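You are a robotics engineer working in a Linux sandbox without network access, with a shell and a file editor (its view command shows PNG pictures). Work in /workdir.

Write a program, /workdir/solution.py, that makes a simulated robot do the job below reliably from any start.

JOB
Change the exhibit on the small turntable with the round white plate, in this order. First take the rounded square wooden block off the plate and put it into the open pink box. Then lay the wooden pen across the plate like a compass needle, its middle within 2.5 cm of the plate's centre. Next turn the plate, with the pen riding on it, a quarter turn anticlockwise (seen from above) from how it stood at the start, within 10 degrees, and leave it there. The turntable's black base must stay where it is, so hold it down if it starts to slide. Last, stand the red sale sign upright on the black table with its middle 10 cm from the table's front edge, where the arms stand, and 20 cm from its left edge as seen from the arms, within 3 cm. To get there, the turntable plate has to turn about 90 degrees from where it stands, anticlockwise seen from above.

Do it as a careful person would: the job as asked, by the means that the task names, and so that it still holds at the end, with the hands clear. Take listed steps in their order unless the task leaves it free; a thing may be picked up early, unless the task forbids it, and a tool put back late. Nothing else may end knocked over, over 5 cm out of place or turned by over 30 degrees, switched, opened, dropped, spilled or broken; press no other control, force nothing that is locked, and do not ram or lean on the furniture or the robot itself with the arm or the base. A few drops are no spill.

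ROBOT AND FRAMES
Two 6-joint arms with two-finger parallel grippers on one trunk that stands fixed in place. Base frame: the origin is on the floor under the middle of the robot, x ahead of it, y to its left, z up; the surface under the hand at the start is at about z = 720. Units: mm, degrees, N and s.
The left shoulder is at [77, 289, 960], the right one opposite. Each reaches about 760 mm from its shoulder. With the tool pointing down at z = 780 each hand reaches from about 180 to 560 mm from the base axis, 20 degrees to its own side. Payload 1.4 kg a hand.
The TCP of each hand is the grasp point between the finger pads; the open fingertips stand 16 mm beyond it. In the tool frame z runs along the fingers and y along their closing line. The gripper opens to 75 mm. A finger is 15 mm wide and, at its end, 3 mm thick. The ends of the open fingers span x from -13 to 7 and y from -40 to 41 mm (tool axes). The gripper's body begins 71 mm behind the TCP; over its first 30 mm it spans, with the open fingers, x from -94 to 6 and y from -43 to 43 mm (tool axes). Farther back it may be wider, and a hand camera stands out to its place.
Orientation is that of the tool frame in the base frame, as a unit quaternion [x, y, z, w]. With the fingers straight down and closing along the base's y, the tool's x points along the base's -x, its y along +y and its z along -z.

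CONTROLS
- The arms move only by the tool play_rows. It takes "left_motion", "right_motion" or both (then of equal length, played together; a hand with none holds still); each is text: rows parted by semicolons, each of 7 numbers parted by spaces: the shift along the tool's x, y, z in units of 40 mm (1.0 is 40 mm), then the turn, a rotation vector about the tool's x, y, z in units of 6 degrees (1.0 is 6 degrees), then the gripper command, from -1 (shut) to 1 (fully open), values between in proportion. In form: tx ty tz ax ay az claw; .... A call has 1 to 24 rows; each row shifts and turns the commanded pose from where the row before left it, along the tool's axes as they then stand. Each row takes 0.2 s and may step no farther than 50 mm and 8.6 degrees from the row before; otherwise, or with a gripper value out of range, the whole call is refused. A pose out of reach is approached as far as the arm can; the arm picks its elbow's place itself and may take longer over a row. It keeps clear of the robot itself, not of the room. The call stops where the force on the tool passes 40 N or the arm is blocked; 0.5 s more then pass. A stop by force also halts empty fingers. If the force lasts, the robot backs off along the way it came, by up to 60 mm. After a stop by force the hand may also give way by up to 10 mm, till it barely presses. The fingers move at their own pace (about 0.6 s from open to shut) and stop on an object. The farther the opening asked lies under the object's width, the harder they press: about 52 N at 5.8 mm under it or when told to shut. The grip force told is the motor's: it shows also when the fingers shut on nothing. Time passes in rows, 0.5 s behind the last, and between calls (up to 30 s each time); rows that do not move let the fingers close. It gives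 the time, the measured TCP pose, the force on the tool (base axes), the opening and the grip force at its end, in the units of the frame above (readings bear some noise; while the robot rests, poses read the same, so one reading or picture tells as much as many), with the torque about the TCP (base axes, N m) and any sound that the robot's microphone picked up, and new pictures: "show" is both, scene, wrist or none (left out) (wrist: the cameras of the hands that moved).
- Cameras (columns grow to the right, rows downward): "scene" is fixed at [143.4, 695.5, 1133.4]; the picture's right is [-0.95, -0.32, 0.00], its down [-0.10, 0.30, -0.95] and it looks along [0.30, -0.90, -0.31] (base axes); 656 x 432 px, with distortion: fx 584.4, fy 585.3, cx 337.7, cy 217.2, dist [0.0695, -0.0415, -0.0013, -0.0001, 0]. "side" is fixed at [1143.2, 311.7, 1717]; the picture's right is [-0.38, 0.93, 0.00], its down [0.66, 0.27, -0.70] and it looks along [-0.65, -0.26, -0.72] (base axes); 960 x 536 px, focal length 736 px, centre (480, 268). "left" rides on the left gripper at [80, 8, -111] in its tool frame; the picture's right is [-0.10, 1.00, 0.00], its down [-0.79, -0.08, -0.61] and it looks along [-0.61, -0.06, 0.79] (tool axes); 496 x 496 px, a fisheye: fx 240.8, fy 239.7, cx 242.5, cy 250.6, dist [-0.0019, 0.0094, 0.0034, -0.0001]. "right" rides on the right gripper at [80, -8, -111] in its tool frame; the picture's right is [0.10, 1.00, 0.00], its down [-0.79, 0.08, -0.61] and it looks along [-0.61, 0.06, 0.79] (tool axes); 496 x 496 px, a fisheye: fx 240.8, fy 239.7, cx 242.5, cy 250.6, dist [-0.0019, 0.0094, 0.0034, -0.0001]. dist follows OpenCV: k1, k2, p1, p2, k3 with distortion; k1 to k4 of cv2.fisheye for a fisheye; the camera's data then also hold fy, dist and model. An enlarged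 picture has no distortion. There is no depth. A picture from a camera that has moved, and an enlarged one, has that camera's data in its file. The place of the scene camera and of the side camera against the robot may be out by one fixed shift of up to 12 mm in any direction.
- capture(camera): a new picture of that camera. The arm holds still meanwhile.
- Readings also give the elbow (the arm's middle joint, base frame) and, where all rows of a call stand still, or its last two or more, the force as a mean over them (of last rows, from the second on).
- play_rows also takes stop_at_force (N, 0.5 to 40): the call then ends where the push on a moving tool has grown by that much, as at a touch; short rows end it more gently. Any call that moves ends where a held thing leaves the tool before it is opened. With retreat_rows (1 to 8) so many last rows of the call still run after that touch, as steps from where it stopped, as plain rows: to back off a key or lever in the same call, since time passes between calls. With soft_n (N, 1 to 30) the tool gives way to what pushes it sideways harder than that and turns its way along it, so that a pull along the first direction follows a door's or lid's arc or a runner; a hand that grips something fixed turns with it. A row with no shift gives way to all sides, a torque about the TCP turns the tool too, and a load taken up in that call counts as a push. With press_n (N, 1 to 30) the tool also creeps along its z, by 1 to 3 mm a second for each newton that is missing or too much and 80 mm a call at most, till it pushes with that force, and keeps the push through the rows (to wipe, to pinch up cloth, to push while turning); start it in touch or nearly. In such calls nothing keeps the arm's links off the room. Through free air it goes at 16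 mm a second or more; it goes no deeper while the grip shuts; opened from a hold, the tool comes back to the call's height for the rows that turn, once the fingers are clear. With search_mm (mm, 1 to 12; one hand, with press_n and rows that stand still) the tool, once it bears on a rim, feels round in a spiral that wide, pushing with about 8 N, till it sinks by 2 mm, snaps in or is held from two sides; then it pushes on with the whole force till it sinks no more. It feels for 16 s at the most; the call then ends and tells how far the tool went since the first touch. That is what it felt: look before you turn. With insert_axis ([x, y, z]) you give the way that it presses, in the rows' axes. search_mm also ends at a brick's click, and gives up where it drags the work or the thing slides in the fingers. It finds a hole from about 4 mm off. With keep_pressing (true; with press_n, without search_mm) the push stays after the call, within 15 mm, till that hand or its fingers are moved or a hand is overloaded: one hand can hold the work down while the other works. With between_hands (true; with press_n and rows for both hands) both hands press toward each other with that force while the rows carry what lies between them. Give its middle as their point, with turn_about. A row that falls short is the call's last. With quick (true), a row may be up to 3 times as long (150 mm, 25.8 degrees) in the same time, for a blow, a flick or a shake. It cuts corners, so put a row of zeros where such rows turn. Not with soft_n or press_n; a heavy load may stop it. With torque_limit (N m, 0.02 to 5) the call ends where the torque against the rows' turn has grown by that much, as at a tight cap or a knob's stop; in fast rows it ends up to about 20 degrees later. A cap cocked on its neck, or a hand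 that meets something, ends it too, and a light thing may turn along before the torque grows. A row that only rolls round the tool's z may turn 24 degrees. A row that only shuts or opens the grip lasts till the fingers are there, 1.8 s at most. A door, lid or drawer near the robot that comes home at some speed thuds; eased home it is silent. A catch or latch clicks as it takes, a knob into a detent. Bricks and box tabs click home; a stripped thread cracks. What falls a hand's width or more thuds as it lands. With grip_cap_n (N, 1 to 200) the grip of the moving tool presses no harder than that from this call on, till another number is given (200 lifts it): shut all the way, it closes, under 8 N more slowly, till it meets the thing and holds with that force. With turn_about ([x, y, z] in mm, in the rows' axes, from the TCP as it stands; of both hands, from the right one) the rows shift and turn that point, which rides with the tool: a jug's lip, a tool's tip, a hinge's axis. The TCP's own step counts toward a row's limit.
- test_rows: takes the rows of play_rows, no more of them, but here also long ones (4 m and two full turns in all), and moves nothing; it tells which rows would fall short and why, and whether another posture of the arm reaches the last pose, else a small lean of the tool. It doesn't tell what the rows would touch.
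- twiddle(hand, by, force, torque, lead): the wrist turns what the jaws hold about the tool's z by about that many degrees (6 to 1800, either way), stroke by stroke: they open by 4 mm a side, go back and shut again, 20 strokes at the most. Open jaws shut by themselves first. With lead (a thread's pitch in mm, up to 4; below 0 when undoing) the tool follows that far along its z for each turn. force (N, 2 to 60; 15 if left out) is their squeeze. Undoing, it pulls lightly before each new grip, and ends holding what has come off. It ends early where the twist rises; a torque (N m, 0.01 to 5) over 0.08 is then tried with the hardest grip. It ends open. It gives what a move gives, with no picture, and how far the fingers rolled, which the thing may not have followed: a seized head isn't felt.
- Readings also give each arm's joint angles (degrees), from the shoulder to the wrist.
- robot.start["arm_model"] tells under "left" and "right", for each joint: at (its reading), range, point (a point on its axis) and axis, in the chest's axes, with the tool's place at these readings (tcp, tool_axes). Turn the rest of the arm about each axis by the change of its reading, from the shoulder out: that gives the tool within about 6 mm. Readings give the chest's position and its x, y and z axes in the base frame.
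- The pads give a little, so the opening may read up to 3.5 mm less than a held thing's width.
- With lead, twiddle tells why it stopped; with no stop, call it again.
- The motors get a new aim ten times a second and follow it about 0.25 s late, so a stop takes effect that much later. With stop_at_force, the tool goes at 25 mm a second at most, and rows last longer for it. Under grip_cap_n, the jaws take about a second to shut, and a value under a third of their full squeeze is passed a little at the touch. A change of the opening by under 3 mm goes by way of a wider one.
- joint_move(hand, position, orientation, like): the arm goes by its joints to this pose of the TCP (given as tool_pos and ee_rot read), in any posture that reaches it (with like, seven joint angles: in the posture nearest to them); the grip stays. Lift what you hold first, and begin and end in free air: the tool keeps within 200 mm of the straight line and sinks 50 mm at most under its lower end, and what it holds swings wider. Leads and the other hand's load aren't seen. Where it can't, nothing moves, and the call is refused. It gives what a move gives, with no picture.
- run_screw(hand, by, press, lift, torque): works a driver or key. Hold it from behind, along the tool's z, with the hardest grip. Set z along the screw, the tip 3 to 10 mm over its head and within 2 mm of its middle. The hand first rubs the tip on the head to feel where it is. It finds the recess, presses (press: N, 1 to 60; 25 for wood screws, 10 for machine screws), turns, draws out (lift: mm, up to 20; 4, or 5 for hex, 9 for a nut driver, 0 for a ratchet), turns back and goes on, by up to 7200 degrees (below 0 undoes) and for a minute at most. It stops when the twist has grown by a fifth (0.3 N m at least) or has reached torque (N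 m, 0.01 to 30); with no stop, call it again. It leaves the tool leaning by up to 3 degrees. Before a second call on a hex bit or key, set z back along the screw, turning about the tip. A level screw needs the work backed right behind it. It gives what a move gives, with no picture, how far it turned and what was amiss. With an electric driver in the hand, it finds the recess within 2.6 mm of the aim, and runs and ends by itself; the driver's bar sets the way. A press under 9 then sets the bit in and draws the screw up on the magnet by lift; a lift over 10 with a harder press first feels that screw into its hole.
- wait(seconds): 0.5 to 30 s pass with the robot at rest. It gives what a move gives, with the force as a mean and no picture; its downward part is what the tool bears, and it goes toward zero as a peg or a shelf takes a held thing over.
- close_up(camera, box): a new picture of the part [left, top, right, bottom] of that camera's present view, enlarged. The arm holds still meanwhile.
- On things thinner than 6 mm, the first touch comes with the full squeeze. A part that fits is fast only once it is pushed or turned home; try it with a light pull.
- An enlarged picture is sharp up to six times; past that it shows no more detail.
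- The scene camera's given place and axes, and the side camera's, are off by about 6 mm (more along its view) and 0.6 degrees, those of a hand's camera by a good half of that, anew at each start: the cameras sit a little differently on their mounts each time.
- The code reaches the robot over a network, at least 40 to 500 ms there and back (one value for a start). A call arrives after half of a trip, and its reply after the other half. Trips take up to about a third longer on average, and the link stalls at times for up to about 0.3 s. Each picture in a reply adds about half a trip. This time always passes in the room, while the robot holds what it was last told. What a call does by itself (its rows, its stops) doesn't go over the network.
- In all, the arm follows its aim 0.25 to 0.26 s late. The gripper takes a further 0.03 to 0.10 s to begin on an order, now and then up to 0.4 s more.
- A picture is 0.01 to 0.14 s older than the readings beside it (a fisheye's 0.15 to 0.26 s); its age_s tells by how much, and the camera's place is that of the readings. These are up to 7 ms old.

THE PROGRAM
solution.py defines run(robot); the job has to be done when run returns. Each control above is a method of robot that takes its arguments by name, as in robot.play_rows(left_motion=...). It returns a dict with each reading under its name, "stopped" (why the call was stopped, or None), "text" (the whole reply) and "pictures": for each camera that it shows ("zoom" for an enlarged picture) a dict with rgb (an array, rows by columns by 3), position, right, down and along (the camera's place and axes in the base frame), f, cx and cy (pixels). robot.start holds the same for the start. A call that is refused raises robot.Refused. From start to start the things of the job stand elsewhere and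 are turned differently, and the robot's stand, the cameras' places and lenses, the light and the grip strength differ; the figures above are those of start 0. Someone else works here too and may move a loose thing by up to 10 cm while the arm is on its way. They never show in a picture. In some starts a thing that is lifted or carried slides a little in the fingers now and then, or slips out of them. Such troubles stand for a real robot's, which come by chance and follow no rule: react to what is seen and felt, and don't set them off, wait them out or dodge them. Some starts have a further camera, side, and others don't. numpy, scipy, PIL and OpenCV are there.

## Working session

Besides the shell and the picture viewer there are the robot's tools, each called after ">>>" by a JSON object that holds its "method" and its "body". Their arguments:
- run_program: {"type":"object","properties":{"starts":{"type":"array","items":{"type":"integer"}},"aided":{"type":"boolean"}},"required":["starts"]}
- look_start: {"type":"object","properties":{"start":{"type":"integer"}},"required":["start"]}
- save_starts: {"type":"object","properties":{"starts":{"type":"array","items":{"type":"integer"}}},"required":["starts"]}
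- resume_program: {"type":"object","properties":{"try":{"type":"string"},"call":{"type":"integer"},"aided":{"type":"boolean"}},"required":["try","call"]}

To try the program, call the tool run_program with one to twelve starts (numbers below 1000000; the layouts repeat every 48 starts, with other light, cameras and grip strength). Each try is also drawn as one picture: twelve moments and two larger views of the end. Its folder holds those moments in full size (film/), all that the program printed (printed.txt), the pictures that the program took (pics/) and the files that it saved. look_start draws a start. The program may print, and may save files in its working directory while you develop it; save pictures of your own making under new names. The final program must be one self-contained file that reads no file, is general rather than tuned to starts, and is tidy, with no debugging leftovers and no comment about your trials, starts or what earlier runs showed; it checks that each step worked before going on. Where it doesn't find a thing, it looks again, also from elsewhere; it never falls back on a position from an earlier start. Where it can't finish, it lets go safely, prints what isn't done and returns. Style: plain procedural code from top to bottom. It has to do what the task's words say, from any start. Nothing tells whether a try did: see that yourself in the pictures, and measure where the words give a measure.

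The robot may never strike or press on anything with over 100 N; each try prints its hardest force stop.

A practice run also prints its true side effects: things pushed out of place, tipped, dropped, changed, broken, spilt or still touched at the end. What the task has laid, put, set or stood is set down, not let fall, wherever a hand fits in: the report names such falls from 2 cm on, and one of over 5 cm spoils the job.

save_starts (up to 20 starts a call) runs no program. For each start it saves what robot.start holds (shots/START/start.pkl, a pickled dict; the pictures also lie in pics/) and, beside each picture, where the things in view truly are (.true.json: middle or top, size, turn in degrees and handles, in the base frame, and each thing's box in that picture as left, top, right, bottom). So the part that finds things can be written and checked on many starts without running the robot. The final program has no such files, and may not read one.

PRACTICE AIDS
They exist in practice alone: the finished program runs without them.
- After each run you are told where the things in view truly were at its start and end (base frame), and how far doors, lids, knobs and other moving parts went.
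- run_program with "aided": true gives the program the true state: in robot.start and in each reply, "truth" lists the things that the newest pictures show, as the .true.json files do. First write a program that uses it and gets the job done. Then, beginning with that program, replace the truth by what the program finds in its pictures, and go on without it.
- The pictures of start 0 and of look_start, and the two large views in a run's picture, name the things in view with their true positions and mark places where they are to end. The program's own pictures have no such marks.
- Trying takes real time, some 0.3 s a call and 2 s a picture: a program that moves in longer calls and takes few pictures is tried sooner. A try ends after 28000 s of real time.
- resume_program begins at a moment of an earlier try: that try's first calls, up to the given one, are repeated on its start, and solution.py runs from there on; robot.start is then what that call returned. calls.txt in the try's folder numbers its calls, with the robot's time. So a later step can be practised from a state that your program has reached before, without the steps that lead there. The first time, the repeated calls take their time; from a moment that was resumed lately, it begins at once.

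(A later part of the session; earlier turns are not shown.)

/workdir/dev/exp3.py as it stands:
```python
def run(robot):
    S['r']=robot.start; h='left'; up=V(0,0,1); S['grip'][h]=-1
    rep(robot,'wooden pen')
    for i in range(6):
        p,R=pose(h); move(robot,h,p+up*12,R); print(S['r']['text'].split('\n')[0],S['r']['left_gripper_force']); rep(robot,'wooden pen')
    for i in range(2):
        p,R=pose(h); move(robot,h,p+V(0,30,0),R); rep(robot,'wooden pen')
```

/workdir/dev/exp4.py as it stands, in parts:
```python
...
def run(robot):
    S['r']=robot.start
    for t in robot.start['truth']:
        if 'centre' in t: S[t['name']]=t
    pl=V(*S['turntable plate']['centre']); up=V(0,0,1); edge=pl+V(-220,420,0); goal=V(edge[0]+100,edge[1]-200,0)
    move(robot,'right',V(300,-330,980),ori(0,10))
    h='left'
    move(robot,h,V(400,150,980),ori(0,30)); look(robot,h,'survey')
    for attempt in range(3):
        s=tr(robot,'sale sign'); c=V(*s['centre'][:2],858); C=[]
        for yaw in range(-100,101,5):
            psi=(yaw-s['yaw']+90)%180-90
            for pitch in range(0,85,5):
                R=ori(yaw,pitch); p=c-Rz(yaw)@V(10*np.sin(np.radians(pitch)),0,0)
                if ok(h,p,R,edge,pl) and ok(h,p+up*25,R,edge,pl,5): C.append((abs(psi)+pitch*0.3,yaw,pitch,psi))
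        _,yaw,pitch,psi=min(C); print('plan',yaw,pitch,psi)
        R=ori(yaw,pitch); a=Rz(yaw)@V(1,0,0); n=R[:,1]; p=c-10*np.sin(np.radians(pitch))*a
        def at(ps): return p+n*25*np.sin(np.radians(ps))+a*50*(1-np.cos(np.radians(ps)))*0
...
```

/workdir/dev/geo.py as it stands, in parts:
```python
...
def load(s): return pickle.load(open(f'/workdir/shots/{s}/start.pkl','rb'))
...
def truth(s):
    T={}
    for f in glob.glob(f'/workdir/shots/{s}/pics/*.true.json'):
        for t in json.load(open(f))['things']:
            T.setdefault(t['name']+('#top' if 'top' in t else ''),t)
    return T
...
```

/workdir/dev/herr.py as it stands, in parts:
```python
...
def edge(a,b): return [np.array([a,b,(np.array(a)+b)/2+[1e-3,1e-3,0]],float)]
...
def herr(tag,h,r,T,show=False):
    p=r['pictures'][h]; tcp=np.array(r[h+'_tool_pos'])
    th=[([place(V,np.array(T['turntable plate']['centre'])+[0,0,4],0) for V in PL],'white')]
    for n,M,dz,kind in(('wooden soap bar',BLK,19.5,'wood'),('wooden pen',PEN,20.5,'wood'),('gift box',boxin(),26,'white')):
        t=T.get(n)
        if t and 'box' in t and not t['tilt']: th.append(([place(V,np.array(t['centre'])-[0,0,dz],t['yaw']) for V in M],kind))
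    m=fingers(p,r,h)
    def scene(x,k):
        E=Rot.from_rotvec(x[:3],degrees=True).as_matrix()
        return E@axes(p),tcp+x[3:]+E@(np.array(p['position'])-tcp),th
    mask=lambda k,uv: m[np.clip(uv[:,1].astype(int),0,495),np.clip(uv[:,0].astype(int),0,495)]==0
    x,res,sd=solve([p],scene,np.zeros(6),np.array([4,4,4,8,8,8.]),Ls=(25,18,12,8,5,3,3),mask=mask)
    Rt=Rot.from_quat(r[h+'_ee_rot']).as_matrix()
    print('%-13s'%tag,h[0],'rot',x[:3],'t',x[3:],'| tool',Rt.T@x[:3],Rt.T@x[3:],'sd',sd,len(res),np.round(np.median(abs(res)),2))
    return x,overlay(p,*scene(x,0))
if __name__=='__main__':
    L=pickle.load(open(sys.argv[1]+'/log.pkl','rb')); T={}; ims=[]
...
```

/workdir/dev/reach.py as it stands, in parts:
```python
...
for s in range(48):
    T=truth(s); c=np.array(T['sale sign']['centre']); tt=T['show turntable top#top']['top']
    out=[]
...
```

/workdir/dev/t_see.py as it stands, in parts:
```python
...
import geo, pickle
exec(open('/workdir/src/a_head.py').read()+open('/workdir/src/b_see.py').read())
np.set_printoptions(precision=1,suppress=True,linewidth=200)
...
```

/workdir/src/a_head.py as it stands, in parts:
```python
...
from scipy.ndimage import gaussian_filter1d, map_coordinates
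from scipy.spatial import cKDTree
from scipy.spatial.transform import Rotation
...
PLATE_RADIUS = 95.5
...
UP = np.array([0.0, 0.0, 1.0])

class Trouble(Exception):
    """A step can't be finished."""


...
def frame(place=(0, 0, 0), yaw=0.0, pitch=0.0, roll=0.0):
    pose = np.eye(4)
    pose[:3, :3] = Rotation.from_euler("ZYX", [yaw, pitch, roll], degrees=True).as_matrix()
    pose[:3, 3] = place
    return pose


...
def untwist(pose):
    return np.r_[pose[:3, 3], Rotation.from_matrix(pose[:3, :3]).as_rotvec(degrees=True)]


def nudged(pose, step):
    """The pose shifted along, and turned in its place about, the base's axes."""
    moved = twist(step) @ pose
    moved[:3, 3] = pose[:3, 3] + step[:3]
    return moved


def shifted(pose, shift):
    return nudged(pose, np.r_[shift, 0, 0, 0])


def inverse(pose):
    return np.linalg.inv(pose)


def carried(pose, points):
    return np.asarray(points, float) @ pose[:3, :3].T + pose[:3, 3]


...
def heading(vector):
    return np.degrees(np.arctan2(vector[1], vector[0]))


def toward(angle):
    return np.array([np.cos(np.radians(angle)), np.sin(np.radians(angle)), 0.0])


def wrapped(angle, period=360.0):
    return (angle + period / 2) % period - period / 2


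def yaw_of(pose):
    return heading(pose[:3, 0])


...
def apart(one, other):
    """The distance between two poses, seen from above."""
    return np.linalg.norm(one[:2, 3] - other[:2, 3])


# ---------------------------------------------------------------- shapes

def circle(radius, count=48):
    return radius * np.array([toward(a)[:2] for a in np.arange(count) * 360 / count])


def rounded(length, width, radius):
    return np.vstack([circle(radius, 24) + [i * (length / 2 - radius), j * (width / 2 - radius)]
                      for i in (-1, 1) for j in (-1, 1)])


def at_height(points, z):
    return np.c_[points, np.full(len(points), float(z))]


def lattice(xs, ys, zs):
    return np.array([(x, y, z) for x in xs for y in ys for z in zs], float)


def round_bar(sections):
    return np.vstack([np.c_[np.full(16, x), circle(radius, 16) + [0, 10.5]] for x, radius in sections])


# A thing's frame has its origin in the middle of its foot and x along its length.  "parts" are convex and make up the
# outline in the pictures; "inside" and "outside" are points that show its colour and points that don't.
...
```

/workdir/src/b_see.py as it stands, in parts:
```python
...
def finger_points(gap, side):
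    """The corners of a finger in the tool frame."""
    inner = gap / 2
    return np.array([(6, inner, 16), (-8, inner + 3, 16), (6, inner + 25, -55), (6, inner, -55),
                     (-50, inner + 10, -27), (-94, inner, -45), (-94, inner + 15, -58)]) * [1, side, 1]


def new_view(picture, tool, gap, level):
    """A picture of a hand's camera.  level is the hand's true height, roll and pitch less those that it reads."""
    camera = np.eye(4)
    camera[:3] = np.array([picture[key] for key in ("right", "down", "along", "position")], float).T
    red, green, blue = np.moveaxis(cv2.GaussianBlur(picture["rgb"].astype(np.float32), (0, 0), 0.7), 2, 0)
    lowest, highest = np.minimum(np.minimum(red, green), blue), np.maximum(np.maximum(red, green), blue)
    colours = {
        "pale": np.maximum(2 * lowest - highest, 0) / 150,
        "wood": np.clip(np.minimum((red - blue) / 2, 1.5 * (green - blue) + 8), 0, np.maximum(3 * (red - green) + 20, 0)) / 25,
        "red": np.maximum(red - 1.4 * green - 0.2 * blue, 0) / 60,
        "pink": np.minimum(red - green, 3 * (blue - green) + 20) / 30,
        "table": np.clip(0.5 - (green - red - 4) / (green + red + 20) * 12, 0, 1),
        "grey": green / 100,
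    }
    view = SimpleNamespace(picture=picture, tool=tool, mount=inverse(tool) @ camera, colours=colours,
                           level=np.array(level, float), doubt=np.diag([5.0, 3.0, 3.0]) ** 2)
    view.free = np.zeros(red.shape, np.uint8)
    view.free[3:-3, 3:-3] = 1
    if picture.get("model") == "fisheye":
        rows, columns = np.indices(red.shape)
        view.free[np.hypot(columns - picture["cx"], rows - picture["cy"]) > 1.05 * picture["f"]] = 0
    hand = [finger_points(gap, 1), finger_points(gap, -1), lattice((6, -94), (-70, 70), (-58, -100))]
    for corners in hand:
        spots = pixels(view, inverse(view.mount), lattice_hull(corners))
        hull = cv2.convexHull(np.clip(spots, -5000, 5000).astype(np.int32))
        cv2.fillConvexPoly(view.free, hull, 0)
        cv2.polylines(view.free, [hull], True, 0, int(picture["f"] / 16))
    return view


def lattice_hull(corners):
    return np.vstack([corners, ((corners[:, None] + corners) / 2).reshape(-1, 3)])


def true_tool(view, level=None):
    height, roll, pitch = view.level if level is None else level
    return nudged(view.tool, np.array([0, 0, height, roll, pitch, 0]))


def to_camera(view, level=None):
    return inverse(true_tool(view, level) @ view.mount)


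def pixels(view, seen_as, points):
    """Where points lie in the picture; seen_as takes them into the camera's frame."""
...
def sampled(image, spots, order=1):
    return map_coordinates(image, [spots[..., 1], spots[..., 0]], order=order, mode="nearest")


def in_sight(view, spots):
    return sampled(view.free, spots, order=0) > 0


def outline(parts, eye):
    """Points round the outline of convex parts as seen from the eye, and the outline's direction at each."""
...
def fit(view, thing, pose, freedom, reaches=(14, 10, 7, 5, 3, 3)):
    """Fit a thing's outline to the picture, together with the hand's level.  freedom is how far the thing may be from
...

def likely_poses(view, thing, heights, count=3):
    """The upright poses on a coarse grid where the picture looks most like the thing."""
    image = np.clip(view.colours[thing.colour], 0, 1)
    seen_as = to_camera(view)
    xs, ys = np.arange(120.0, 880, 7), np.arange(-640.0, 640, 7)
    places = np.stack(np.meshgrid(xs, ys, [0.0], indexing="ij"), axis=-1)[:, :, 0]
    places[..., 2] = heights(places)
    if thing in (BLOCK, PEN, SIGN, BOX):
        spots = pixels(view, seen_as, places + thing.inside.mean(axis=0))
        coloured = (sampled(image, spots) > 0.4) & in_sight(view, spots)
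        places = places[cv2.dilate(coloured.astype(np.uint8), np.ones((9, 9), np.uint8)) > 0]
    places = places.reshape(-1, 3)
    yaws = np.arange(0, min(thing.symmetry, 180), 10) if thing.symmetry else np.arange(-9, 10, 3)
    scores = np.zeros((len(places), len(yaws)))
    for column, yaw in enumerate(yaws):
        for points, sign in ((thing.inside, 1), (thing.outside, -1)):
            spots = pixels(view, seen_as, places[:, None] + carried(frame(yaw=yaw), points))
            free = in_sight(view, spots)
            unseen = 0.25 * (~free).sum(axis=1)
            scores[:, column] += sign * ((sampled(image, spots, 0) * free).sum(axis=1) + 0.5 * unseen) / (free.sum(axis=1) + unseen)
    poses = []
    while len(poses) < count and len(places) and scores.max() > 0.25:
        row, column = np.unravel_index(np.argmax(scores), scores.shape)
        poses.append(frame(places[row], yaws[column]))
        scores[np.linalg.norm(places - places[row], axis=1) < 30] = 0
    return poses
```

```bash
cd /workdir; cat > src/c_arm.py <<'E'


# ---------------------------------------------------------------- arms

SHOULDERS = {"left": (60, 300, 960), "right": (60, -300, 960)}
UPPER_ARM, FOREARM, WRIST = 264.0, 252.2, 74.0
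WRIST_TO_TOOL = np.array([44.0, 0.0, 166.4])
JOINT_RANGES = np.array([(-140, 140), (-88, 118), (-12, 161), (-74, 102), (-88, 88), (-118, 118)])
FINGERTIP = np.array([3.0, 0.0, 16.0])
OPEN = 75.0


def pointing(place, yaw, pitch):
    """The hand at a place, heading along yaw, with its fingers raised by pitch from straight down."""
    return frame(place, yaw, 180 - pitch)


def new_arm(name, readings):
    """level: see new_view.  lag: how far each joint trails its command.  load and hold: the thing in the fingers and
    its pose in the tool frame."""
    arm = SimpleNamespace(name=name, shoulder=np.array(SHOULDERS[name], float), level=np.array([-4.0, 0.0, 0.0]),
                          lag=np.zeros(6), opening=OPEN, load=None, hold=None)
    note(arm, readings)
    return arm


def note(arm, readings):
    arm.tool = frame(readings[arm.name + "_tool_pos"])
    arm.tool[:3, :3] = Rotation.from_quat(readings[arm.name + "_ee_rot"]).as_matrix()
    arm.gap = readings[arm.name + "_finger_gap"]


def hand_of(arm):
    return levelled(arm.tool, arm.level)


def joints_for(arm, tool):
    """The joint angles for a pose of the tool, and how much of the arm's reach is to spare there."""
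    wrist = carried(tool, -WRIST_TO_TOOL) - arm.shoulder
    turn = heading(wrist)
    fingers = tool[:3, 2] @ frame(yaw=turn)[:3, :3]
    lean, swing = heading(fingers[[2, 0]]) % 360, -np.degrees(np.arcsin(np.clip(fingers[1], -1, 1)))
    roll = yaw_of(inverse(frame(yaw=turn, pitch=lean, roll=swing)) @ tool)
    end = np.array([wrist[2], np.hypot(*wrist[:2]) - 20]) - WRIST * toward(lean)[:2]
    elbow = np.degrees(np.arccos(np.clip((end @ end - UPPER_ARM ** 2 - FOREARM ** 2) / (2 * UPPER_ARM * FOREARM), -1, 1)))
    shoulder = heading(end) - heading(UPPER_ARM * toward(0) + FOREARM * toward(elbow))
    joints = np.array([turn, shoulder, elbow, lean - shoulder - elbow, swing, roll])
    return joints, UPPER_ARM + FOREARM - np.linalg.norm(end)


def links(arm, joints):
    """The frames of the forearm, the wrist and the tool."""
    turn, shoulder, elbow, bend, swing, roll = joints
    upper_arm = frame(arm.shoulder, yaw=turn) @ frame((20, 0, 0), pitch=shoulder)
    forearm = upper_arm @ frame((0, 0, UPPER_ARM), pitch=elbow)
    wrist = forearm @ frame((0, 0, FOREARM), pitch=bend)
    return forearm, wrist, wrist @ frame((0, 0, WRIST), roll=swing) @ frame(yaw=roll) @ frame(WRIST_TO_TOOL)


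def between(start, end, stride, turn=6.0):
    """Evenly spaced poses after the start, on the straight way to the end."""
    step = np.r_[end[:3, 3] - start[:3, 3], untwist(end @ inverse(start))[3:]]
    count = int(max(np.linalg.norm(step[:3]) / stride, np.linalg.norm(step[3:]) / turn)) + 1
    return [nudged(start, step * k / count) for k in range(1, count + 1)]


def play(robot, arm, steps, openings):
    rows = [" ".join(f"{value:.4f}" for value in (*step[:3] / 40, *step[3:] / 6, 2 * opening / OPEN - 1))
            for step, opening in zip(steps, openings)]
    arm.opening = openings[-1]
    for first in range(0, len(rows), 24):
        reply = robot.play_rows(**{arm.name + "_motion": "; ".join(rows[first:first + 24])})
        note(arm, reply)
        if reply["stopped"]:
            arm.lag = np.zeros(6)
            raise Setback(f"the {arm.name} arm was stopped: {reply['stopped']}")


def follow(robot, arm, tools, opening):
    """Lead the tool through poses as it reads them.  Each joint is sent ahead by what friction makes it trail."""
    joints = joints_for(arm, arm.tool)[0]
    command, steps = links(arm, joints + arm.lag)[2], []
    for tool in tools:
        before, joints = joints, joints_for(arm, tool)[0]
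        friction = np.array([0.18, 0.1 + apart(tool, frame(arm.shoulder)) / 850, 0.42, 0.3, 0.3, 0.25])
        arm.lag = np.clip(arm.lag + 4 * (joints - before), -friction, friction)
        for pose in between(command, links(arm, joints + arm.lag)[2], 45, 8):
            steps.append(untwist(inverse(command) @ pose))
            command = pose
    steps.append(np.zeros(6))
    play(robot, arm, steps, np.linspace(arm.opening, opening, len(steps) + 1)[1:])


def move(robot, arm, goals, stride=30.0, corrections=0, opening=None):
    """Take the hand through true poses in straight lines, by strides of so many mm."""
    tools = [arm.tool]
    for goal in goals:
        tools += between(tools[-1], levelled(goal, -arm.level), stride)
    follow(robot, arm, tools[1:], arm.opening if opening is None else opening)
    for _ in range(corrections):
        if np.linalg.norm(arm.tool[:3, 3] - tools[-1][:3, 3]) > 2:
            follow(robot, arm, between(arm.tool, tools[-1], stride), arm.opening)


def grip(robot, arm, opening):
    play(robot, arm, np.zeros((3, 6)), [opening] * 3)


# ---------------------------------------------------------------- planning

def solid(corners):
    return np.unique(ConvexHull(corners).equations.round(4), axis=0)


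FINGERS = {side: solid(finger_points(0, side)) for side in (1, -1)}
GRIPPER = [solid(lattice((6, -94), (-50, 50), (-58, -110))), solid(lattice((-8, -80), (-38, 38), (-110, -200))),
           solid(lattice((66, 108), (-28, 28), (-100, -144)))]
FOREARM_LINK = solid(lattice((-35, 35), (-35, 35), (0, FOREARM)))
WRIST_LINK = solid(lattice((-40, 40), (-42, 42), (-38, WRIST + 35)))
ROBOT_BEAM = lattice((130, 170), range(-420, 421, 15), (820, 850, 880))
IMPOSSIBLE = 100.0


def obstacles(places, without=()):
    return np.vstack([ROBOT_BEAM] + [carried(places[thing.name], thing.bulk) for thing in THINGS
                                     if thing.name in places and thing.name not in without])


def awkwardness(arm, hand, cloud, opening, hold=None):
    """A cost that grows as the arm nears its limits, or as it or its load nears a cloud of points."""
    joints, spare = joints_for(arm, hand)
    margin = np.abs(JOINT_RANGES - joints[:, None]).min() * (1 if (np.clip(joints, *JOINT_RANGES.T) == joints).all() else -1)
    cost = max(0, 1.15 - spare / 17) ** 2 + max(0, 1.15 - margin / 12) ** 2
    if cost > 4:
        return IMPOSSIBLE * cost
    forearm, wrist, _ = links(arm, joints)
    parts = [(forearm, FOREARM_LINK, 30), (wrist, WRIST_LINK, 30)] + [(hand, part, 25) for part in GRIPPER]
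    parts += [(hand @ frame((0, side * opening / 2, 0)), FINGERS[side], 15) for side in FINGERS]
    if hold is not None:
        parts.append((hand @ hold, solid(arm.load.bulk), 25))
    shortfall = max(1.15 - (carried(inverse(pose), cloud) @ faces[:, :3].T + faces[:, 3]).max(axis=1).min() / room
                    for pose, faces, room in parts)
    return IMPOSSIBLE * (cost + max(0, shortfall) ** 2)


def cheapest(arm, options, cloud, purpose):
    """The best option.  Each has a cost of its own, the poses that the hand is to take, an opening and a hold."""
    best, least = None, np.inf
    for option in sorted(options, key=lambda option: option.cost):
        worst = 0.0
        for hand in option.hands:
            if option.cost + worst < least:
                worst = max(worst, awkwardness(arm, hand, cloud, option.opening, option.hold))
        if worst < IMPOSSIBLE and option.cost + worst < least:
            best, least = option, option.cost + worst
    if best is None:
        raise Setback(f"the {arm.name} arm has no clear way to {purpose}")
    return best


def option(cost, hands, opening, hold=None, **details):
    return SimpleNamespace(cost=cost, hands=hands, opening=opening, hold=hold, **details)


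def raised(pose, height):
    """The pose, no lower than this height."""
    return shifted(pose, UP * max(0, height - pose[2, 3]))


def route(places, arm, start, goal, hold=None):
    """The corners of a clear way for the hand: straight if it can be, else over or round what is in between."""
    lowest = min(start[2, 3], goal[2, 3])
    ways = [(0, [goal])] + [(rise / 8, [raised(start, lowest + rise), raised(goal, lowest + rise), goal])
                            for rise in (30, 60, 100, 140, 180)]
    middle = between(start, goal, 1, 1)
    middle = middle[len(middle) // 2]
    ways += [(distance / 10 + rise / 3, [shifted(middle, distance * toward(angle) + rise * UP), goal])
             for distance in (30, 60, 100, 140) for angle in range(0, 360, 45) for rise in (0, 30, 70)]
    options = []
    for cost, corners in ways:
        hands = [hand for one, other in zip([start] + corners, corners) for hand in between(one, other, 20, 10)]
        options.append(option(cost, [hand for hand in hands if distance_between(hand, start) > 12] or [goal],
                              max(arm.gap, arm.opening), hold, corners=corners))
    return cheapest(arm, options, obstacles(places), "where it has to go").corners


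def travel(robot, places, arm, goal, corrections=1):
    move(robot, arm, route(places, arm, hand_of(arm), goal, arm.hold), 25 if arm.load else 35, corrections)
E
python - <<'E'
import re
p='/workdir/src/a_head.py'; s=open(p).read()
s=s.replace("from scipy.spatial import cKDTree","from scipy.spatial import ConvexHull")
s=s.replace('''class Trouble(Exception):
    """A step can't be finished."""
''','''class Setback(Exception):
    """Something went otherwise than planned."""
''')
s=s.replace('''def inverse(pose):
    return np.linalg.inv(pose)
''','''def levelled(pose, level):
    """The pose with its height, roll and pitch changed."""
    return nudged(pose, np.r_[0, 0, level, 0])


def inverse(pose):
    return np.linalg.inv(pose)
''')
s=s.replace('''

# ---------------------------------------------------------------- shapes''','''

def distance_between(one, other):
    """The distance between two poses, where a degree counts as two mm."""
    step = untwist(inverse(one) @ other)
    return np.linalg.norm(np.r_[step[:3], 2 * step[3:]])


# ---------------------------------------------------------------- shapes''')
i=s.index("# A thing's frame")
s=s[:i]+'''def rim(length, width):
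    xs, ys = np.linspace(-length / 2, length / 2, 15), np.linspace(-width / 2, width / 2, 9)
    return np.vstack([lattice(xs, ys[[0, -1]], [0]), lattice(xs[[0, -1]], ys, [0])])[:, :2]


# A thing's frame has its origin in the middle of its foot and x along its length.  "parts" are convex and make up the
# outline in the pictures; "inside" and "outside" are points that show its colour and points that don't; "bulk" is what
# the arms keep away from; "turns" are the ways round that look much alike; "enough" is the quality that a fit needs.
PLATE = SimpleNamespace(
    name="plate", colour="pale", yaws=[0], turns=[0], enough=0.72, freedom=(20, 20, 0, 0, 0, 0),
    parts=[at_height(circle(PLATE_RADIUS), 0)],
    inside=at_height(np.vstack([circle(84, 24), circle(60, 12)]), 0), outside=at_height(circle(108, 32), 0),
    bulk=np.vstack([at_height(circle(PLATE_RADIUS), 0), at_height(circle(PLATE_RADIUS), -30),
                    at_height(np.vstack([circle(65, 24), circle(30, 12)]), 0), lattice((-125, -108), (-20, 0, 20), [-14])]))
BOX = SimpleNamespace(
    name="box", colour="pale", yaws=range(0, 180, 10), turns=[0], enough=0.7, freedom=(20, 20, 0, 0, 0, 12),
    parts=[lattice((-93, 93), (-53, 53), [52])],
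    inside=lattice((-80, -40, 0, 40, 80), (-41, 0, 41), [52]),
    outside=np.vstack([lattice((-80, -40, 0, 40, 80), (-64, 64), [52]), lattice((-104, 104), (-40, 0, 40), [52])]),
    bulk=np.vstack([at_height(rim(188, 108), z) for z in (26, 52)]))
BLOCK = SimpleNamespace(
    name="block", colour="wood", yaws=range(0, 90, 10), turns=[0, 90], enough=0.65, freedom=(20, 20, 0, 0, 0, 15),
    parts=[np.vstack([at_height(rounded(62, 62, 17.5), 0), at_height(rounded(62, 62, 17.5), 16),
                      at_height(rounded(58, 58, 15.5), 18)]),
           lattice((-18, 18), (-3.5, 3.5), (18, 39))],
    inside=lattice((-20, 0, 20), (-20, 0, 20), [12]), outside=at_height(circle(50, 16), 12),
    bulk=np.vstack([at_height(circle(35, 16), 0), at_height(circle(35, 16), 18), lattice((-18, 0, 18), [0], [39])]))
PEN = SimpleNamespace(
    name="pen", colour="wood", yaws=range(0, 180, 10), turns=[0, 180], enough=0.7, freedom=(20, 20, 0, 0, 0, 12),
    parts=[round_bar([(-79, 10.5), (60, 10.5), (86, 3)]), round_bar([(-92, 6), (-79, 6)]),
           lattice((-13, 33), (-3.5, 3.5), (19, 41))],
    inside=lattice(range(-70, 71, 14), (-4, 4), [14]),
    outside=np.vstack([lattice(range(-70, 71, 28), (-30, 30), [14]), lattice((-104, -114, 102, 112), (-4, 4), [14])]),
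    bulk=np.vstack([lattice(range(-90, 91, 12), (-9, 9), (0, 19)), lattice((-13, 2, 18, 33), [0], [41])]))
SIGN = SimpleNamespace(
    name="sign", colour="red", yaws=range(0, 180, 10), turns=[0], enough=0.6, freedom=(20, 20, 0, 0, 0, 15),
    parts=[lattice((-50, 50), (-3, 3), (95, 170))],
    inside=np.vstack([lattice((-42, -21, 0, 21, 42), [0], (103, 162)), lattice((-44, 44), [0], (122, 142))]),
    outside=np.vstack([lattice((-40, -20, 0, 20, 40), [0], (83, 182)), lattice((-62, 62), [0], (105, 132, 160))]),
    bulk=np.vstack([lattice(np.linspace(-50, 50, 9), [0], np.linspace(95, 170, 6)), lattice([0], [0], range(15, 95, 15)),
                    lattice((-40, 0, 40), (-30, 0, 30), [0])]))
# The table's frame is its front left corner, with x pointing away from the arms.  Its bulk is the pane on its left edge.
TABLE = SimpleNamespace(
    name="table", colour="table", yaws=range(-9, 10, 3), turns=[0], enough=0.72, freedom=(20, 20, 0, 0, 0, 6),
    parts=[lattice((0, 260), (-330, 0), [0])],
    inside=np.vstack([lattice([12], range(-15, -320, -20), [0]), lattice(range(15, 250, 20), [-12], [0])]),
    outside=np.vstack([lattice([-12], range(-15, -320, -20), [0]), lattice(range(15, 250, 20), [12], [0])]),
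    bulk=lattice(range(250, 620, 30), [-8], range(40, 540, 30)))
THINGS = (PLATE, BOX, BLOCK, PEN, SIGN, TABLE)
'''
open(p,'w').write(s)
p='/workdir/src/b_see.py'; s=open(p).read()
s=s.replace('''def true_tool(view, level=None):
    height, roll, pitch = view.level if level is None else level
    return nudged(view.tool, np.array([0, 0, height, roll, pitch, 0]))


def to_camera(view, level=None):
    return inverse(true_tool(view, level) @ view.mount)
''','''def to_camera(view, level=None):
    return inverse(levelled(view.tool, view.level if level is None else level) @ view.mount)
''')
s=s.replace('''    hand = [finger_points(gap, 1), finger_points(gap, -1), lattice((6, -94), (-70, 70), (-58, -100))]
    for corners in hand:
        spots = pixels(view, inverse(view.mount), lattice_hull(corners))
        hull = cv2.convexHull(np.clip(spots, -5000, 5000).astype(np.int32))
        cv2.fillConvexPoly(view.free, hull, 0)
        cv2.polylines(view.free, [hull], True, 0, int(picture["f"] / 16))
    return view


def lattice_hull(corners):
    return np.vstack([corners, ((corners[:, None] + corners) / 2).reshape(-1, 3)])
''','''    for corners in finger_points(gap, 1), finger_points(gap, -1), lattice((6, -94), (-70, 70), (-58, -100)):
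        hide(view, inverse(view.mount), ((corners[:, None] + corners) / 2).reshape(-1, 3))
    return view


def hide(view, seen_as, points):
    """Take the part of the picture that these points span out of account."""
    hull = cv2.convexHull(np.clip(pixels(view, seen_as, points), -5000, 5000).astype(np.int32))
    cv2.fillConvexPoly(view.free, hull, 0)
    cv2.polylines(view.free, [hull], True, 0, int(view.picture["f"] / 16))
''')
s=s.replace("    yaws = np.arange(0, min(thing.symmetry, 180), 10) if thing.symmetry else np.arange(-9, 10, 3)\n","    yaws = thing.yaws\n")
s=s.replace("    if thing in (BLOCK, PEN, SIGN, BOX):\n","    if thing is not PLATE and thing is not TABLE:\n")
open(p,'w').write(s)
E
cat > dev/src.py <<'E'
import glob,sys
sys.path.insert(0,'/workdir/dev')
CODE=''.join(open(f).read() for f in sorted(glob.glob('/workdir/src/[a-y]_*.py')))
exec(compile(CODE,'/workdir/dev/all.py','exec'))
open('/workdir/dev/all.py','w').write(CODE)
np.set_printoptions(precision=1,suppress=True,linewidth=200)
def tool_of(r,h):
    T=np.eye(4); T[:3,:3]=Rotation.from_quat(r[h+'_ee_rot']).as_matrix(); T[:3,3]=r[h+'_tool_pos']; return T
def paint(im,view,thing,f,col=(0,255,0)):
    s=to_camera(view,f.level)@f.pose; P,_=outline(thing.parts,inverse(s)[:3,3])
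    for u in pixels(view,s,P): cv2.circle(im,tuple(int(round(float(a))) for a in np.clip(u,-9,3000)),0,col,-1)
E
python - <<'E'
exec(open('/workdir/dev/src.py').read())
import pickle,time
L=pickle.load(open('/workdir/runs/007_start31/log.pkl','rb'))
for tag,h,r in L:
    a=new_arm(h,r); q,sp=joints_for(a,a.tool)
    print(tag,q,sp.round(1),r[h+'_joint angles'],np.abs(links(a,q)[2]-a.tool).max().round(4))
t=time.time()
cl=obstacles({'plate':frame((430,-50,762)),'table':frame((210,370,720)),'sign':frame((600,0,720),90)})
for i in range(100): c=awkwardness(a,pointing((400,100,900),0,25),cl,40)
print(time.time()-t,len(cl),c)
E
```

```text
survey [-26.6   5.9  86.6  60.8 -12.5 -23.9] 140.6 [26.6, 6.0, 0.0, 100.4, 47.0, 102.4, 23.9] 0.0
sign hover [-15.7  60.2  59.4 -18.5  33.9   6.9] 67.7 [15.7, 60.2, 0.0, 73.1, -32.1, 56.2, -6.9] 0.0
sign at [-19.5  80.7  22.7  -1.6  30.    5.8] 10.1 [19.5, 80.6, 0.0, 36.7, -15.6, 60.2, -5.7] 0.0
sign shut [-20.7  79.1  29.1  -5.1  28.3   5.5] 16.5 [20.7, 79.0, 0.0, 43.1, -19.1, 61.8, -5.5] 0.0
sign lifted [-21.   73.3  32.1  -3.7  28.6   5.3] 20.2 [21.0, 73.3, 0.0, 45.9, -17.5, 61.5, -5.3] 0.0
goal hover [  8.8  17.6 121.6  61.7  78.3 111.3] 264.3 [-8.8, 17.6, 0.0, 135.4, 48.0, 11.7, -111.4] 0.0
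goal after [ 10.6  16.  117.1  76.8  77.7 119.1] 246.7 [-10.6, 15.7, 0.0, 131.0, 62.5, 12.4, -118.5] 0.0
check [-17.4  29.1  48.3  98.3   4.4 -13. ] 45.1 [17.5, 29.0, 0.0, 62.1, 84.4, 85.7, 13.1] 0.0
0.06698846817016602 770 0.0
```

```bash
cd /workdir; python - <<'E'
p='/workdir/src/c_arm.py'; s=open(p).read()
s=s.replace("    margin = np.abs(JOINT_RANGES - joints[:, None]).min() * (1 if (np.clip(joints, *JOINT_RANGES.T) == joints).all() else -1)\n","    margin = np.minimum(joints - JOINT_RANGES[:, 0], JOINT_RANGES[:, 1] - joints).min()\n")
open(p,'w').write(s)
p='/workdir/src/b_see.py'; s=open(p).read()
s=s.replace('''        "grey": green / 100,
''','''        "grey": green / 100,
        "creases": np.hypot(*np.gradient(np.log(green + blue + 40))) * 25,
''')
s=s.replace('''def likely_poses(view, thing, heights, count=3):''','''def ground(places, thing, spots):
    """The height at which the thing would stand at these spots."""
    heights = np.full(spots.shape[:-1], PLATE_Z if thing is PLATE else TABLE_Z)
    if thing is BLOCK or thing is PEN:
        if "plate" in places:
            heights[np.linalg.norm(spots[..., :2] - places["plate"][:2, 3], axis=-1) < PLATE_RADIUS] = PLATE_Z
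        if "box" in places:
            heights[(np.abs(carried(inverse(places["box"]), spots)[..., :2]) < (92, 52)).all(axis=-1)] = BOX_FLOOR_Z
    return heights


def likely_poses(view, places, thing, count=3):''')
i=s.index("    xs, ys = np.arange(120.0, 880, 7)")
s=s[:i]+'''    grid = np.stack(np.meshgrid(np.arange(120.0, 880, 7), np.arange(-640.0, 640, 7), [0.0]), axis=-1)[:, :, 0]
    grid[..., 2] = ground(places, thing, grid)
    spots = pixels(view, seen_as, grid + thing.inside.mean(axis=0))
    coloured = (sampled(image, spots) > 0.4) & in_sight(view, spots)
    grid = grid[cv2.dilate(coloured.astype(np.uint8), np.ones((9, 9), np.uint8)) > 0]
    scores = np.zeros((len(grid), len(thing.yaws)))
    for column, yaw in enumerate(thing.yaws):
        for points, sign in (thing.inside, 1), (thing.outside, -1):
            spots = pixels(view, seen_as, grid[:, None] + carried(frame(yaw=yaw), points))
            free = in_sight(view, spots)
            unseen = 0.25 * (~free).sum(axis=1)
            shown = (sampled(image, spots, order=0) * free).sum(axis=1)
            scores[:, column] += sign * (shown + 0.5 * unseen) / (free.sum(axis=1) + unseen)
    poses = []
    while len(poses) < count and len(grid) and scores.max() > 0.25:
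        row, column = np.unravel_index(np.argmax(scores), scores.shape)
        poses.append(frame(grid[row], thing.yaws[column]))
        scores[np.linalg.norm(grid - grid[row], axis=1) < 30] = 0
    return poses


def tab_showing(view, thing, found):
    """How plainly the edges of a thing's grip tab show where this fit puts them, from 0 to 1."""
    seen_as = to_camera(view, found.level) @ found.pose
    spots = pixels(view, seen_as, outline(thing.parts[-1:], inverse(seen_as)[:3, 3])[0])
    creases = cv2.dilate(view.colours["creases"], np.ones((3, 3), np.uint8))
    return np.mean(np.where(in_sight(view, spots), np.minimum(sampled(creases, spots), 1), 0.5))


def spot(view, places, thing):
    """Whether the view shows the thing.  If it does, the thing's place and the hand's level are brought up to date."""
    def fits(poses):
        return [fit(view, thing, pose @ frame(yaw=turn), thing.freedom) for pose in poses for turn in thing.turns]

    found = fits([places[thing.name]] if thing.name in places else [])
    if not any(one.quality > 0.85 for one in found):
        found += fits(likely_poses(view, places, thing))
    found = [one for one in found if one.quality > thing.enough]
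    if not found:
        return False
    best = max(found, key=lambda one: one.quality + (0.5 * tab_showing(view, thing, one) if len(thing.turns) > 1 else 0))
    places[thing.name], view.level, view.doubt = best.pose, best.level, best.doubt
    return True
'''
open(p,'w').write(s)
E
cat > dev/t_see.py <<'E'
exec(open('/workdir/dev/src.py').read())
import geo,time
def report(v,places,th,tru,tyaw):
    C=likely_poses(v,places,th)
    F=[fit(v,th,c@frame(yaw=t),th.freedom) for c in C for t in th.turns]
    good=[f for f in F if np.hypot(*(f.pose[:2,3]-tru[:2]))<32]; bad=[f for f in F if np.hypot(*(f.pose[:2,3]-tru[:2]))>=32]
    ok=spot(v,places,th); o='%s %.2f/%.2f'%(th.name,max([f.quality for f in good]+[0]),max([f.quality for f in bad]+[0]))
    if ok:
        P=places[th.name]; e=P[:2,3]-tru[:2]
        o+=' e%.0f'%np.hypot(*e)+('!' if np.hypot(*e)>32 else '')
        if th is not PLATE:
            dy=wrapped(yaw_of(P)-tyaw,360 if th is PEN else 180); o+=' y%.0f'%dy+('!' if abs(dy)>20 else '')
    else: o+=' --'
    return o
if __name__=='__main__':
  for s in map(int,sys.argv[1:]):
    d=geo.load(s); T=geo.truth(s); pc=np.array(T['show turntable top#top']['top']); line=[]
    for h in('left','right'):
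        v=new_view(d['pictures'][h],tool_of(d,h),75,[-4,0,0]); places={}
        tru={'plate':(pc,0),'table':(pc+[-220,420,0],0),'box':(T['gift box']['centre'],T['gift box']['yaw']),'pen':(T['wooden pen']['centre'],0),'block':(T['wooden soap bar']['centre'],90),'sign':(T['sale sign']['centre'],90)}
        for th in ((PLATE,TABLE,PEN,BLOCK,SIGN) if h=='left' else (PLATE,BOX,BLOCK)):
            line.append(report(v,places,th,np.array(tru[th.name][0]),tru[th.name][1]))
    print(s,' | '.join(line))
E
time python dev/t_see.py $(seq 0 2 47)
```

```text
0 plate 0.99/0.54 e2 | table 0.80/0.43 e13 y1 | pen 0.97/0.00 e4 y1 | block 0.78/0.07 e6 y86! | sign 0.00/0.00 -- | plate 0.97/0.28 e1 | box 0.96/0.69 e12 y-1 | block 0.78/0.37 e6 y-6
2 plate 0.67/0.36 -- | table 0.81/0.78 e10 y1 | pen 0.98/0.65 e8 y1 | block 0.00/0.94 e40! y-5 | sign 0.00/0.00 -- | plate 0.92/0.28 e9 | box 0.89/0.00 e15 y1 | block 0.91/0.47 e12 y-89!
4 plate 0.93/0.35 e15 | table 0.88/0.44 e10 y-3 | pen 0.99/0.27 e7 y-2 | block 0.87/0.66 e11 y89! | sign 0.00/0.00 -- | plate 0.92/0.31 e8 | box 0.92/0.63 e13 y2 | block 0.90/0.33 e9 y1
6 plate 0.99/0.46 e5 | table 0.71/0.56 -- | pen 0.99/0.23 e9 y2 | block 0.82/0.38 e10 y-85! | sign 0.94/0.30 e1 y4 | plate 0.92/0.33 e2 | box 0.95/0.50 e12 y-1 | block 0.84/0.48 e8 y86!
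8 plate 0.99/0.37 e13 | table 0.96/0.71 e18 y3 | pen 0.99/0.70 e10 y3 | block 0.00/0.37 -- | sign 0.00/0.00 -- | plate 0.77/0.37 e2 | box 0.94/0.40 e12 y-1 | block 0.87/0.33 e6 y-3
10 plate 0.90/0.51 e8 | table 0.83/0.63 e8 y0 | pen 0.98/0.00 e11 y0 | block 0.72/0.29 e12 y1 | sign 0.00/0.00 -- | plate 0.92/0.29 e12 | box 0.85/0.00 e7 y4 | block 0.74/0.38 e9 y-90!
12 plate 0.99/0.32 e3 | table 0.78/0.62 e8 y-1 | pen 0.98/0.23 e5 y-1 | block 0.66/0.00 e4 y-1 | sign 0.43/0.35 -- | plate 0.85/0.28 e8 | box 0.84/0.00 e4 y3 | block 0.81/0.40 e5 y2
14 plate 0.98/0.36 e6 | table 0.75/0.36 e21 y2 | pen 0.99/0.71 e10 y2 | block 0.88/0.24 e10 y-86! | sign 0.00/0.00 -- | plate 0.81/0.31 e9 | box 0.96/0.00 e16 y0 | block 0.86/0.38 e12 y-89!
16 plate 0.77/0.40 e29 | table 0.00/0.82 e64! y-4 | pen 0.97/0.00 e15 y-3 | block 0.00/0.64 -- | sign 0.00/0.00 -- | plate 0.82/0.33 e13 | box 0.94/0.53 e3 y2 | block 0.79/0.47 e8 y3
18 plate 0.99/0.30 e14 | table 0.79/0.00 e16 y-2 | pen 0.00/0.39 -- | block 0.94/0.36 e13 y-6 | sign 0.00/0.00 -- | plate 0.81/0.61 e3 | box 0.94/0.00 e7 y1 | block 0.85/0.40 e7 y-3
20 plate 0.84/0.48 e4 | table 0.69/0.58 -- | pen 0.97/0.59 e7 y-1 | block 0.90/0.27 e2 y88! | sign 0.00/0.00 -- | plate 0.83/0.41 e3 | box 0.90/0.60 e16 y-2 | block 0.88/0.36 e6 y-8
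22 plate 0.90/0.33 e9 | table 0.82/0.45 e6 y1 | pen 0.97/0.28 e9 y-179! | block 0.75/0.16 e11 y-84! | sign 0.00/0.00 -- | plate 0.00/0.62 -- | box 0.96/0.00 e2 y-1 | block 0.79/0.35 e21 y1
24 plate 0.99/0.41 e8 | table 0.79/0.65 e14 y2 | pen 0.98/0.00 e9 y2 | block 0.80/0.35 e8 y-5 | sign 0.00/0.00 -- | plate 0.95/0.54 e17 | box 0.96/0.70 e8 y1 | block 0.73/0.41 e6 y-1
26 plate 0.91/0.38 e10 | table 0.75/0.43 e11 y2 | pen 0.98/0.00 e3 y2 | block 0.54/0.35 -- | sign 0.00/0.00 -- | plate 0.68/0.29 -- | box 0.98/0.05 e17 y2 | block 0.73/0.47 e30 y-87!
28 plate 0.99/0.61 e12 | table 0.80/0.47 e10 y-1 | pen 0.97/0.70 e10 y-1 | block 0.87/0.28 e11 y84! | sign 0.00/0.00 -- | plate 0.89/0.26 e7 | box 0.96/0.00 e7 y-1 | block 0.83/0.37 e5 y-2
30 plate 0.99/0.50 e17 | table 0.76/0.56 e14 y3 | pen 0.98/0.00 e9 y4 | block 0.82/0.31 e17 y-85! | sign 0.00/0.00 -- | plate 0.81/0.37 e20 | box 0.91/0.10 e21 y4 | block 0.78/0.31 e21 y4
32 plate 0.89/0.42 e4 | table 0.75/0.30 e15 y2 | pen 0.98/0.00 e1 y2 | block 0.83/0.27 e8 y86! | sign 0.00/0.00 -- | plate 0.81/0.36 e11 | box 0.87/0.53 e10 y-1 | block 0.85/0.49 e4 y-4
34 plate 0.85/0.44 e10 | table 0.74/0.66 e1 y-1 | pen 0.96/0.46 e4 y0 | block 0.00/0.35 -- | sign 0.00/0.00 -- | plate 0.96/0.35 e2 | box 0.96/0.00 e11 y-1 | block 0.71/0.35 e5 y-8
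36 plate 0.99/0.44 e14 | table 0.78/0.73 e12 y-3 | pen 0.98/0.00 e7 y-3 | block 0.76/0.65 e12 y-7 | sign 0.00/0.00 -- | plate 0.84/0.34 e12 | box 0.87/0.53 e2 y-0 | block 0.86/0.38 e6 y3
38 plate 0.93/0.65 e7 | table 0.79/0.41 e5 y-1 | pen 0.99/0.45 e3 y-1 | block 0.76/0.29 e2 y-7 | sign 0.33/0.15 -- | plate 0.97/0.30 e6 | box 0.96/0.73 e18 y-3 | block 0.93/0.35 e10 y87!
40 plate 0.96/0.54 e22 | table 0.73/0.32 e8 y-3 | pen 0.93/0.65 e21 y-3 | block 0.58/0.31 -- | sign 0.00/0.00 -- | plate 0.85/0.41 e9 | box 0.90/0.66 e8 y-2 | block 0.91/0.41 e9 y-3
42 plate 0.89/0.34 e25 | table 0.85/0.64 e19 y-4 | pen 0.99/0.00 e13 y-4 | block 0.85/0.30 e23 y-5 | sign 0.00/0.00 -- | plate 0.87/0.32 e4 | box 0.82/0.03 e8 y-0 | block 0.00/0.51 --
44 plate 0.99/0.45 e24 | table 0.92/0.55 e17 y5 | pen 0.98/0.27 e11 y5 | block 0.79/0.81 e164! y-37! | sign 0.00/0.00 -- | plate 0.97/0.33 e10 | box 0.98/0.41 e7 y1 | block 0.84/0.81 e7 y-3
46 plate 0.99/0.32 e12 | table 0.65/0.39 -- | pen 0.98/0.61 e7 y3 | block 0.72/0.37 e16 y5 | sign 0.00/0.00 -- | plate 0.85/0.38 e21 | box 0.94/0.31 e25 y4 | block 0.86/0.44 e26 y3
real	1m14.096s
user	1m11.799s
sys	0m1.066s
```

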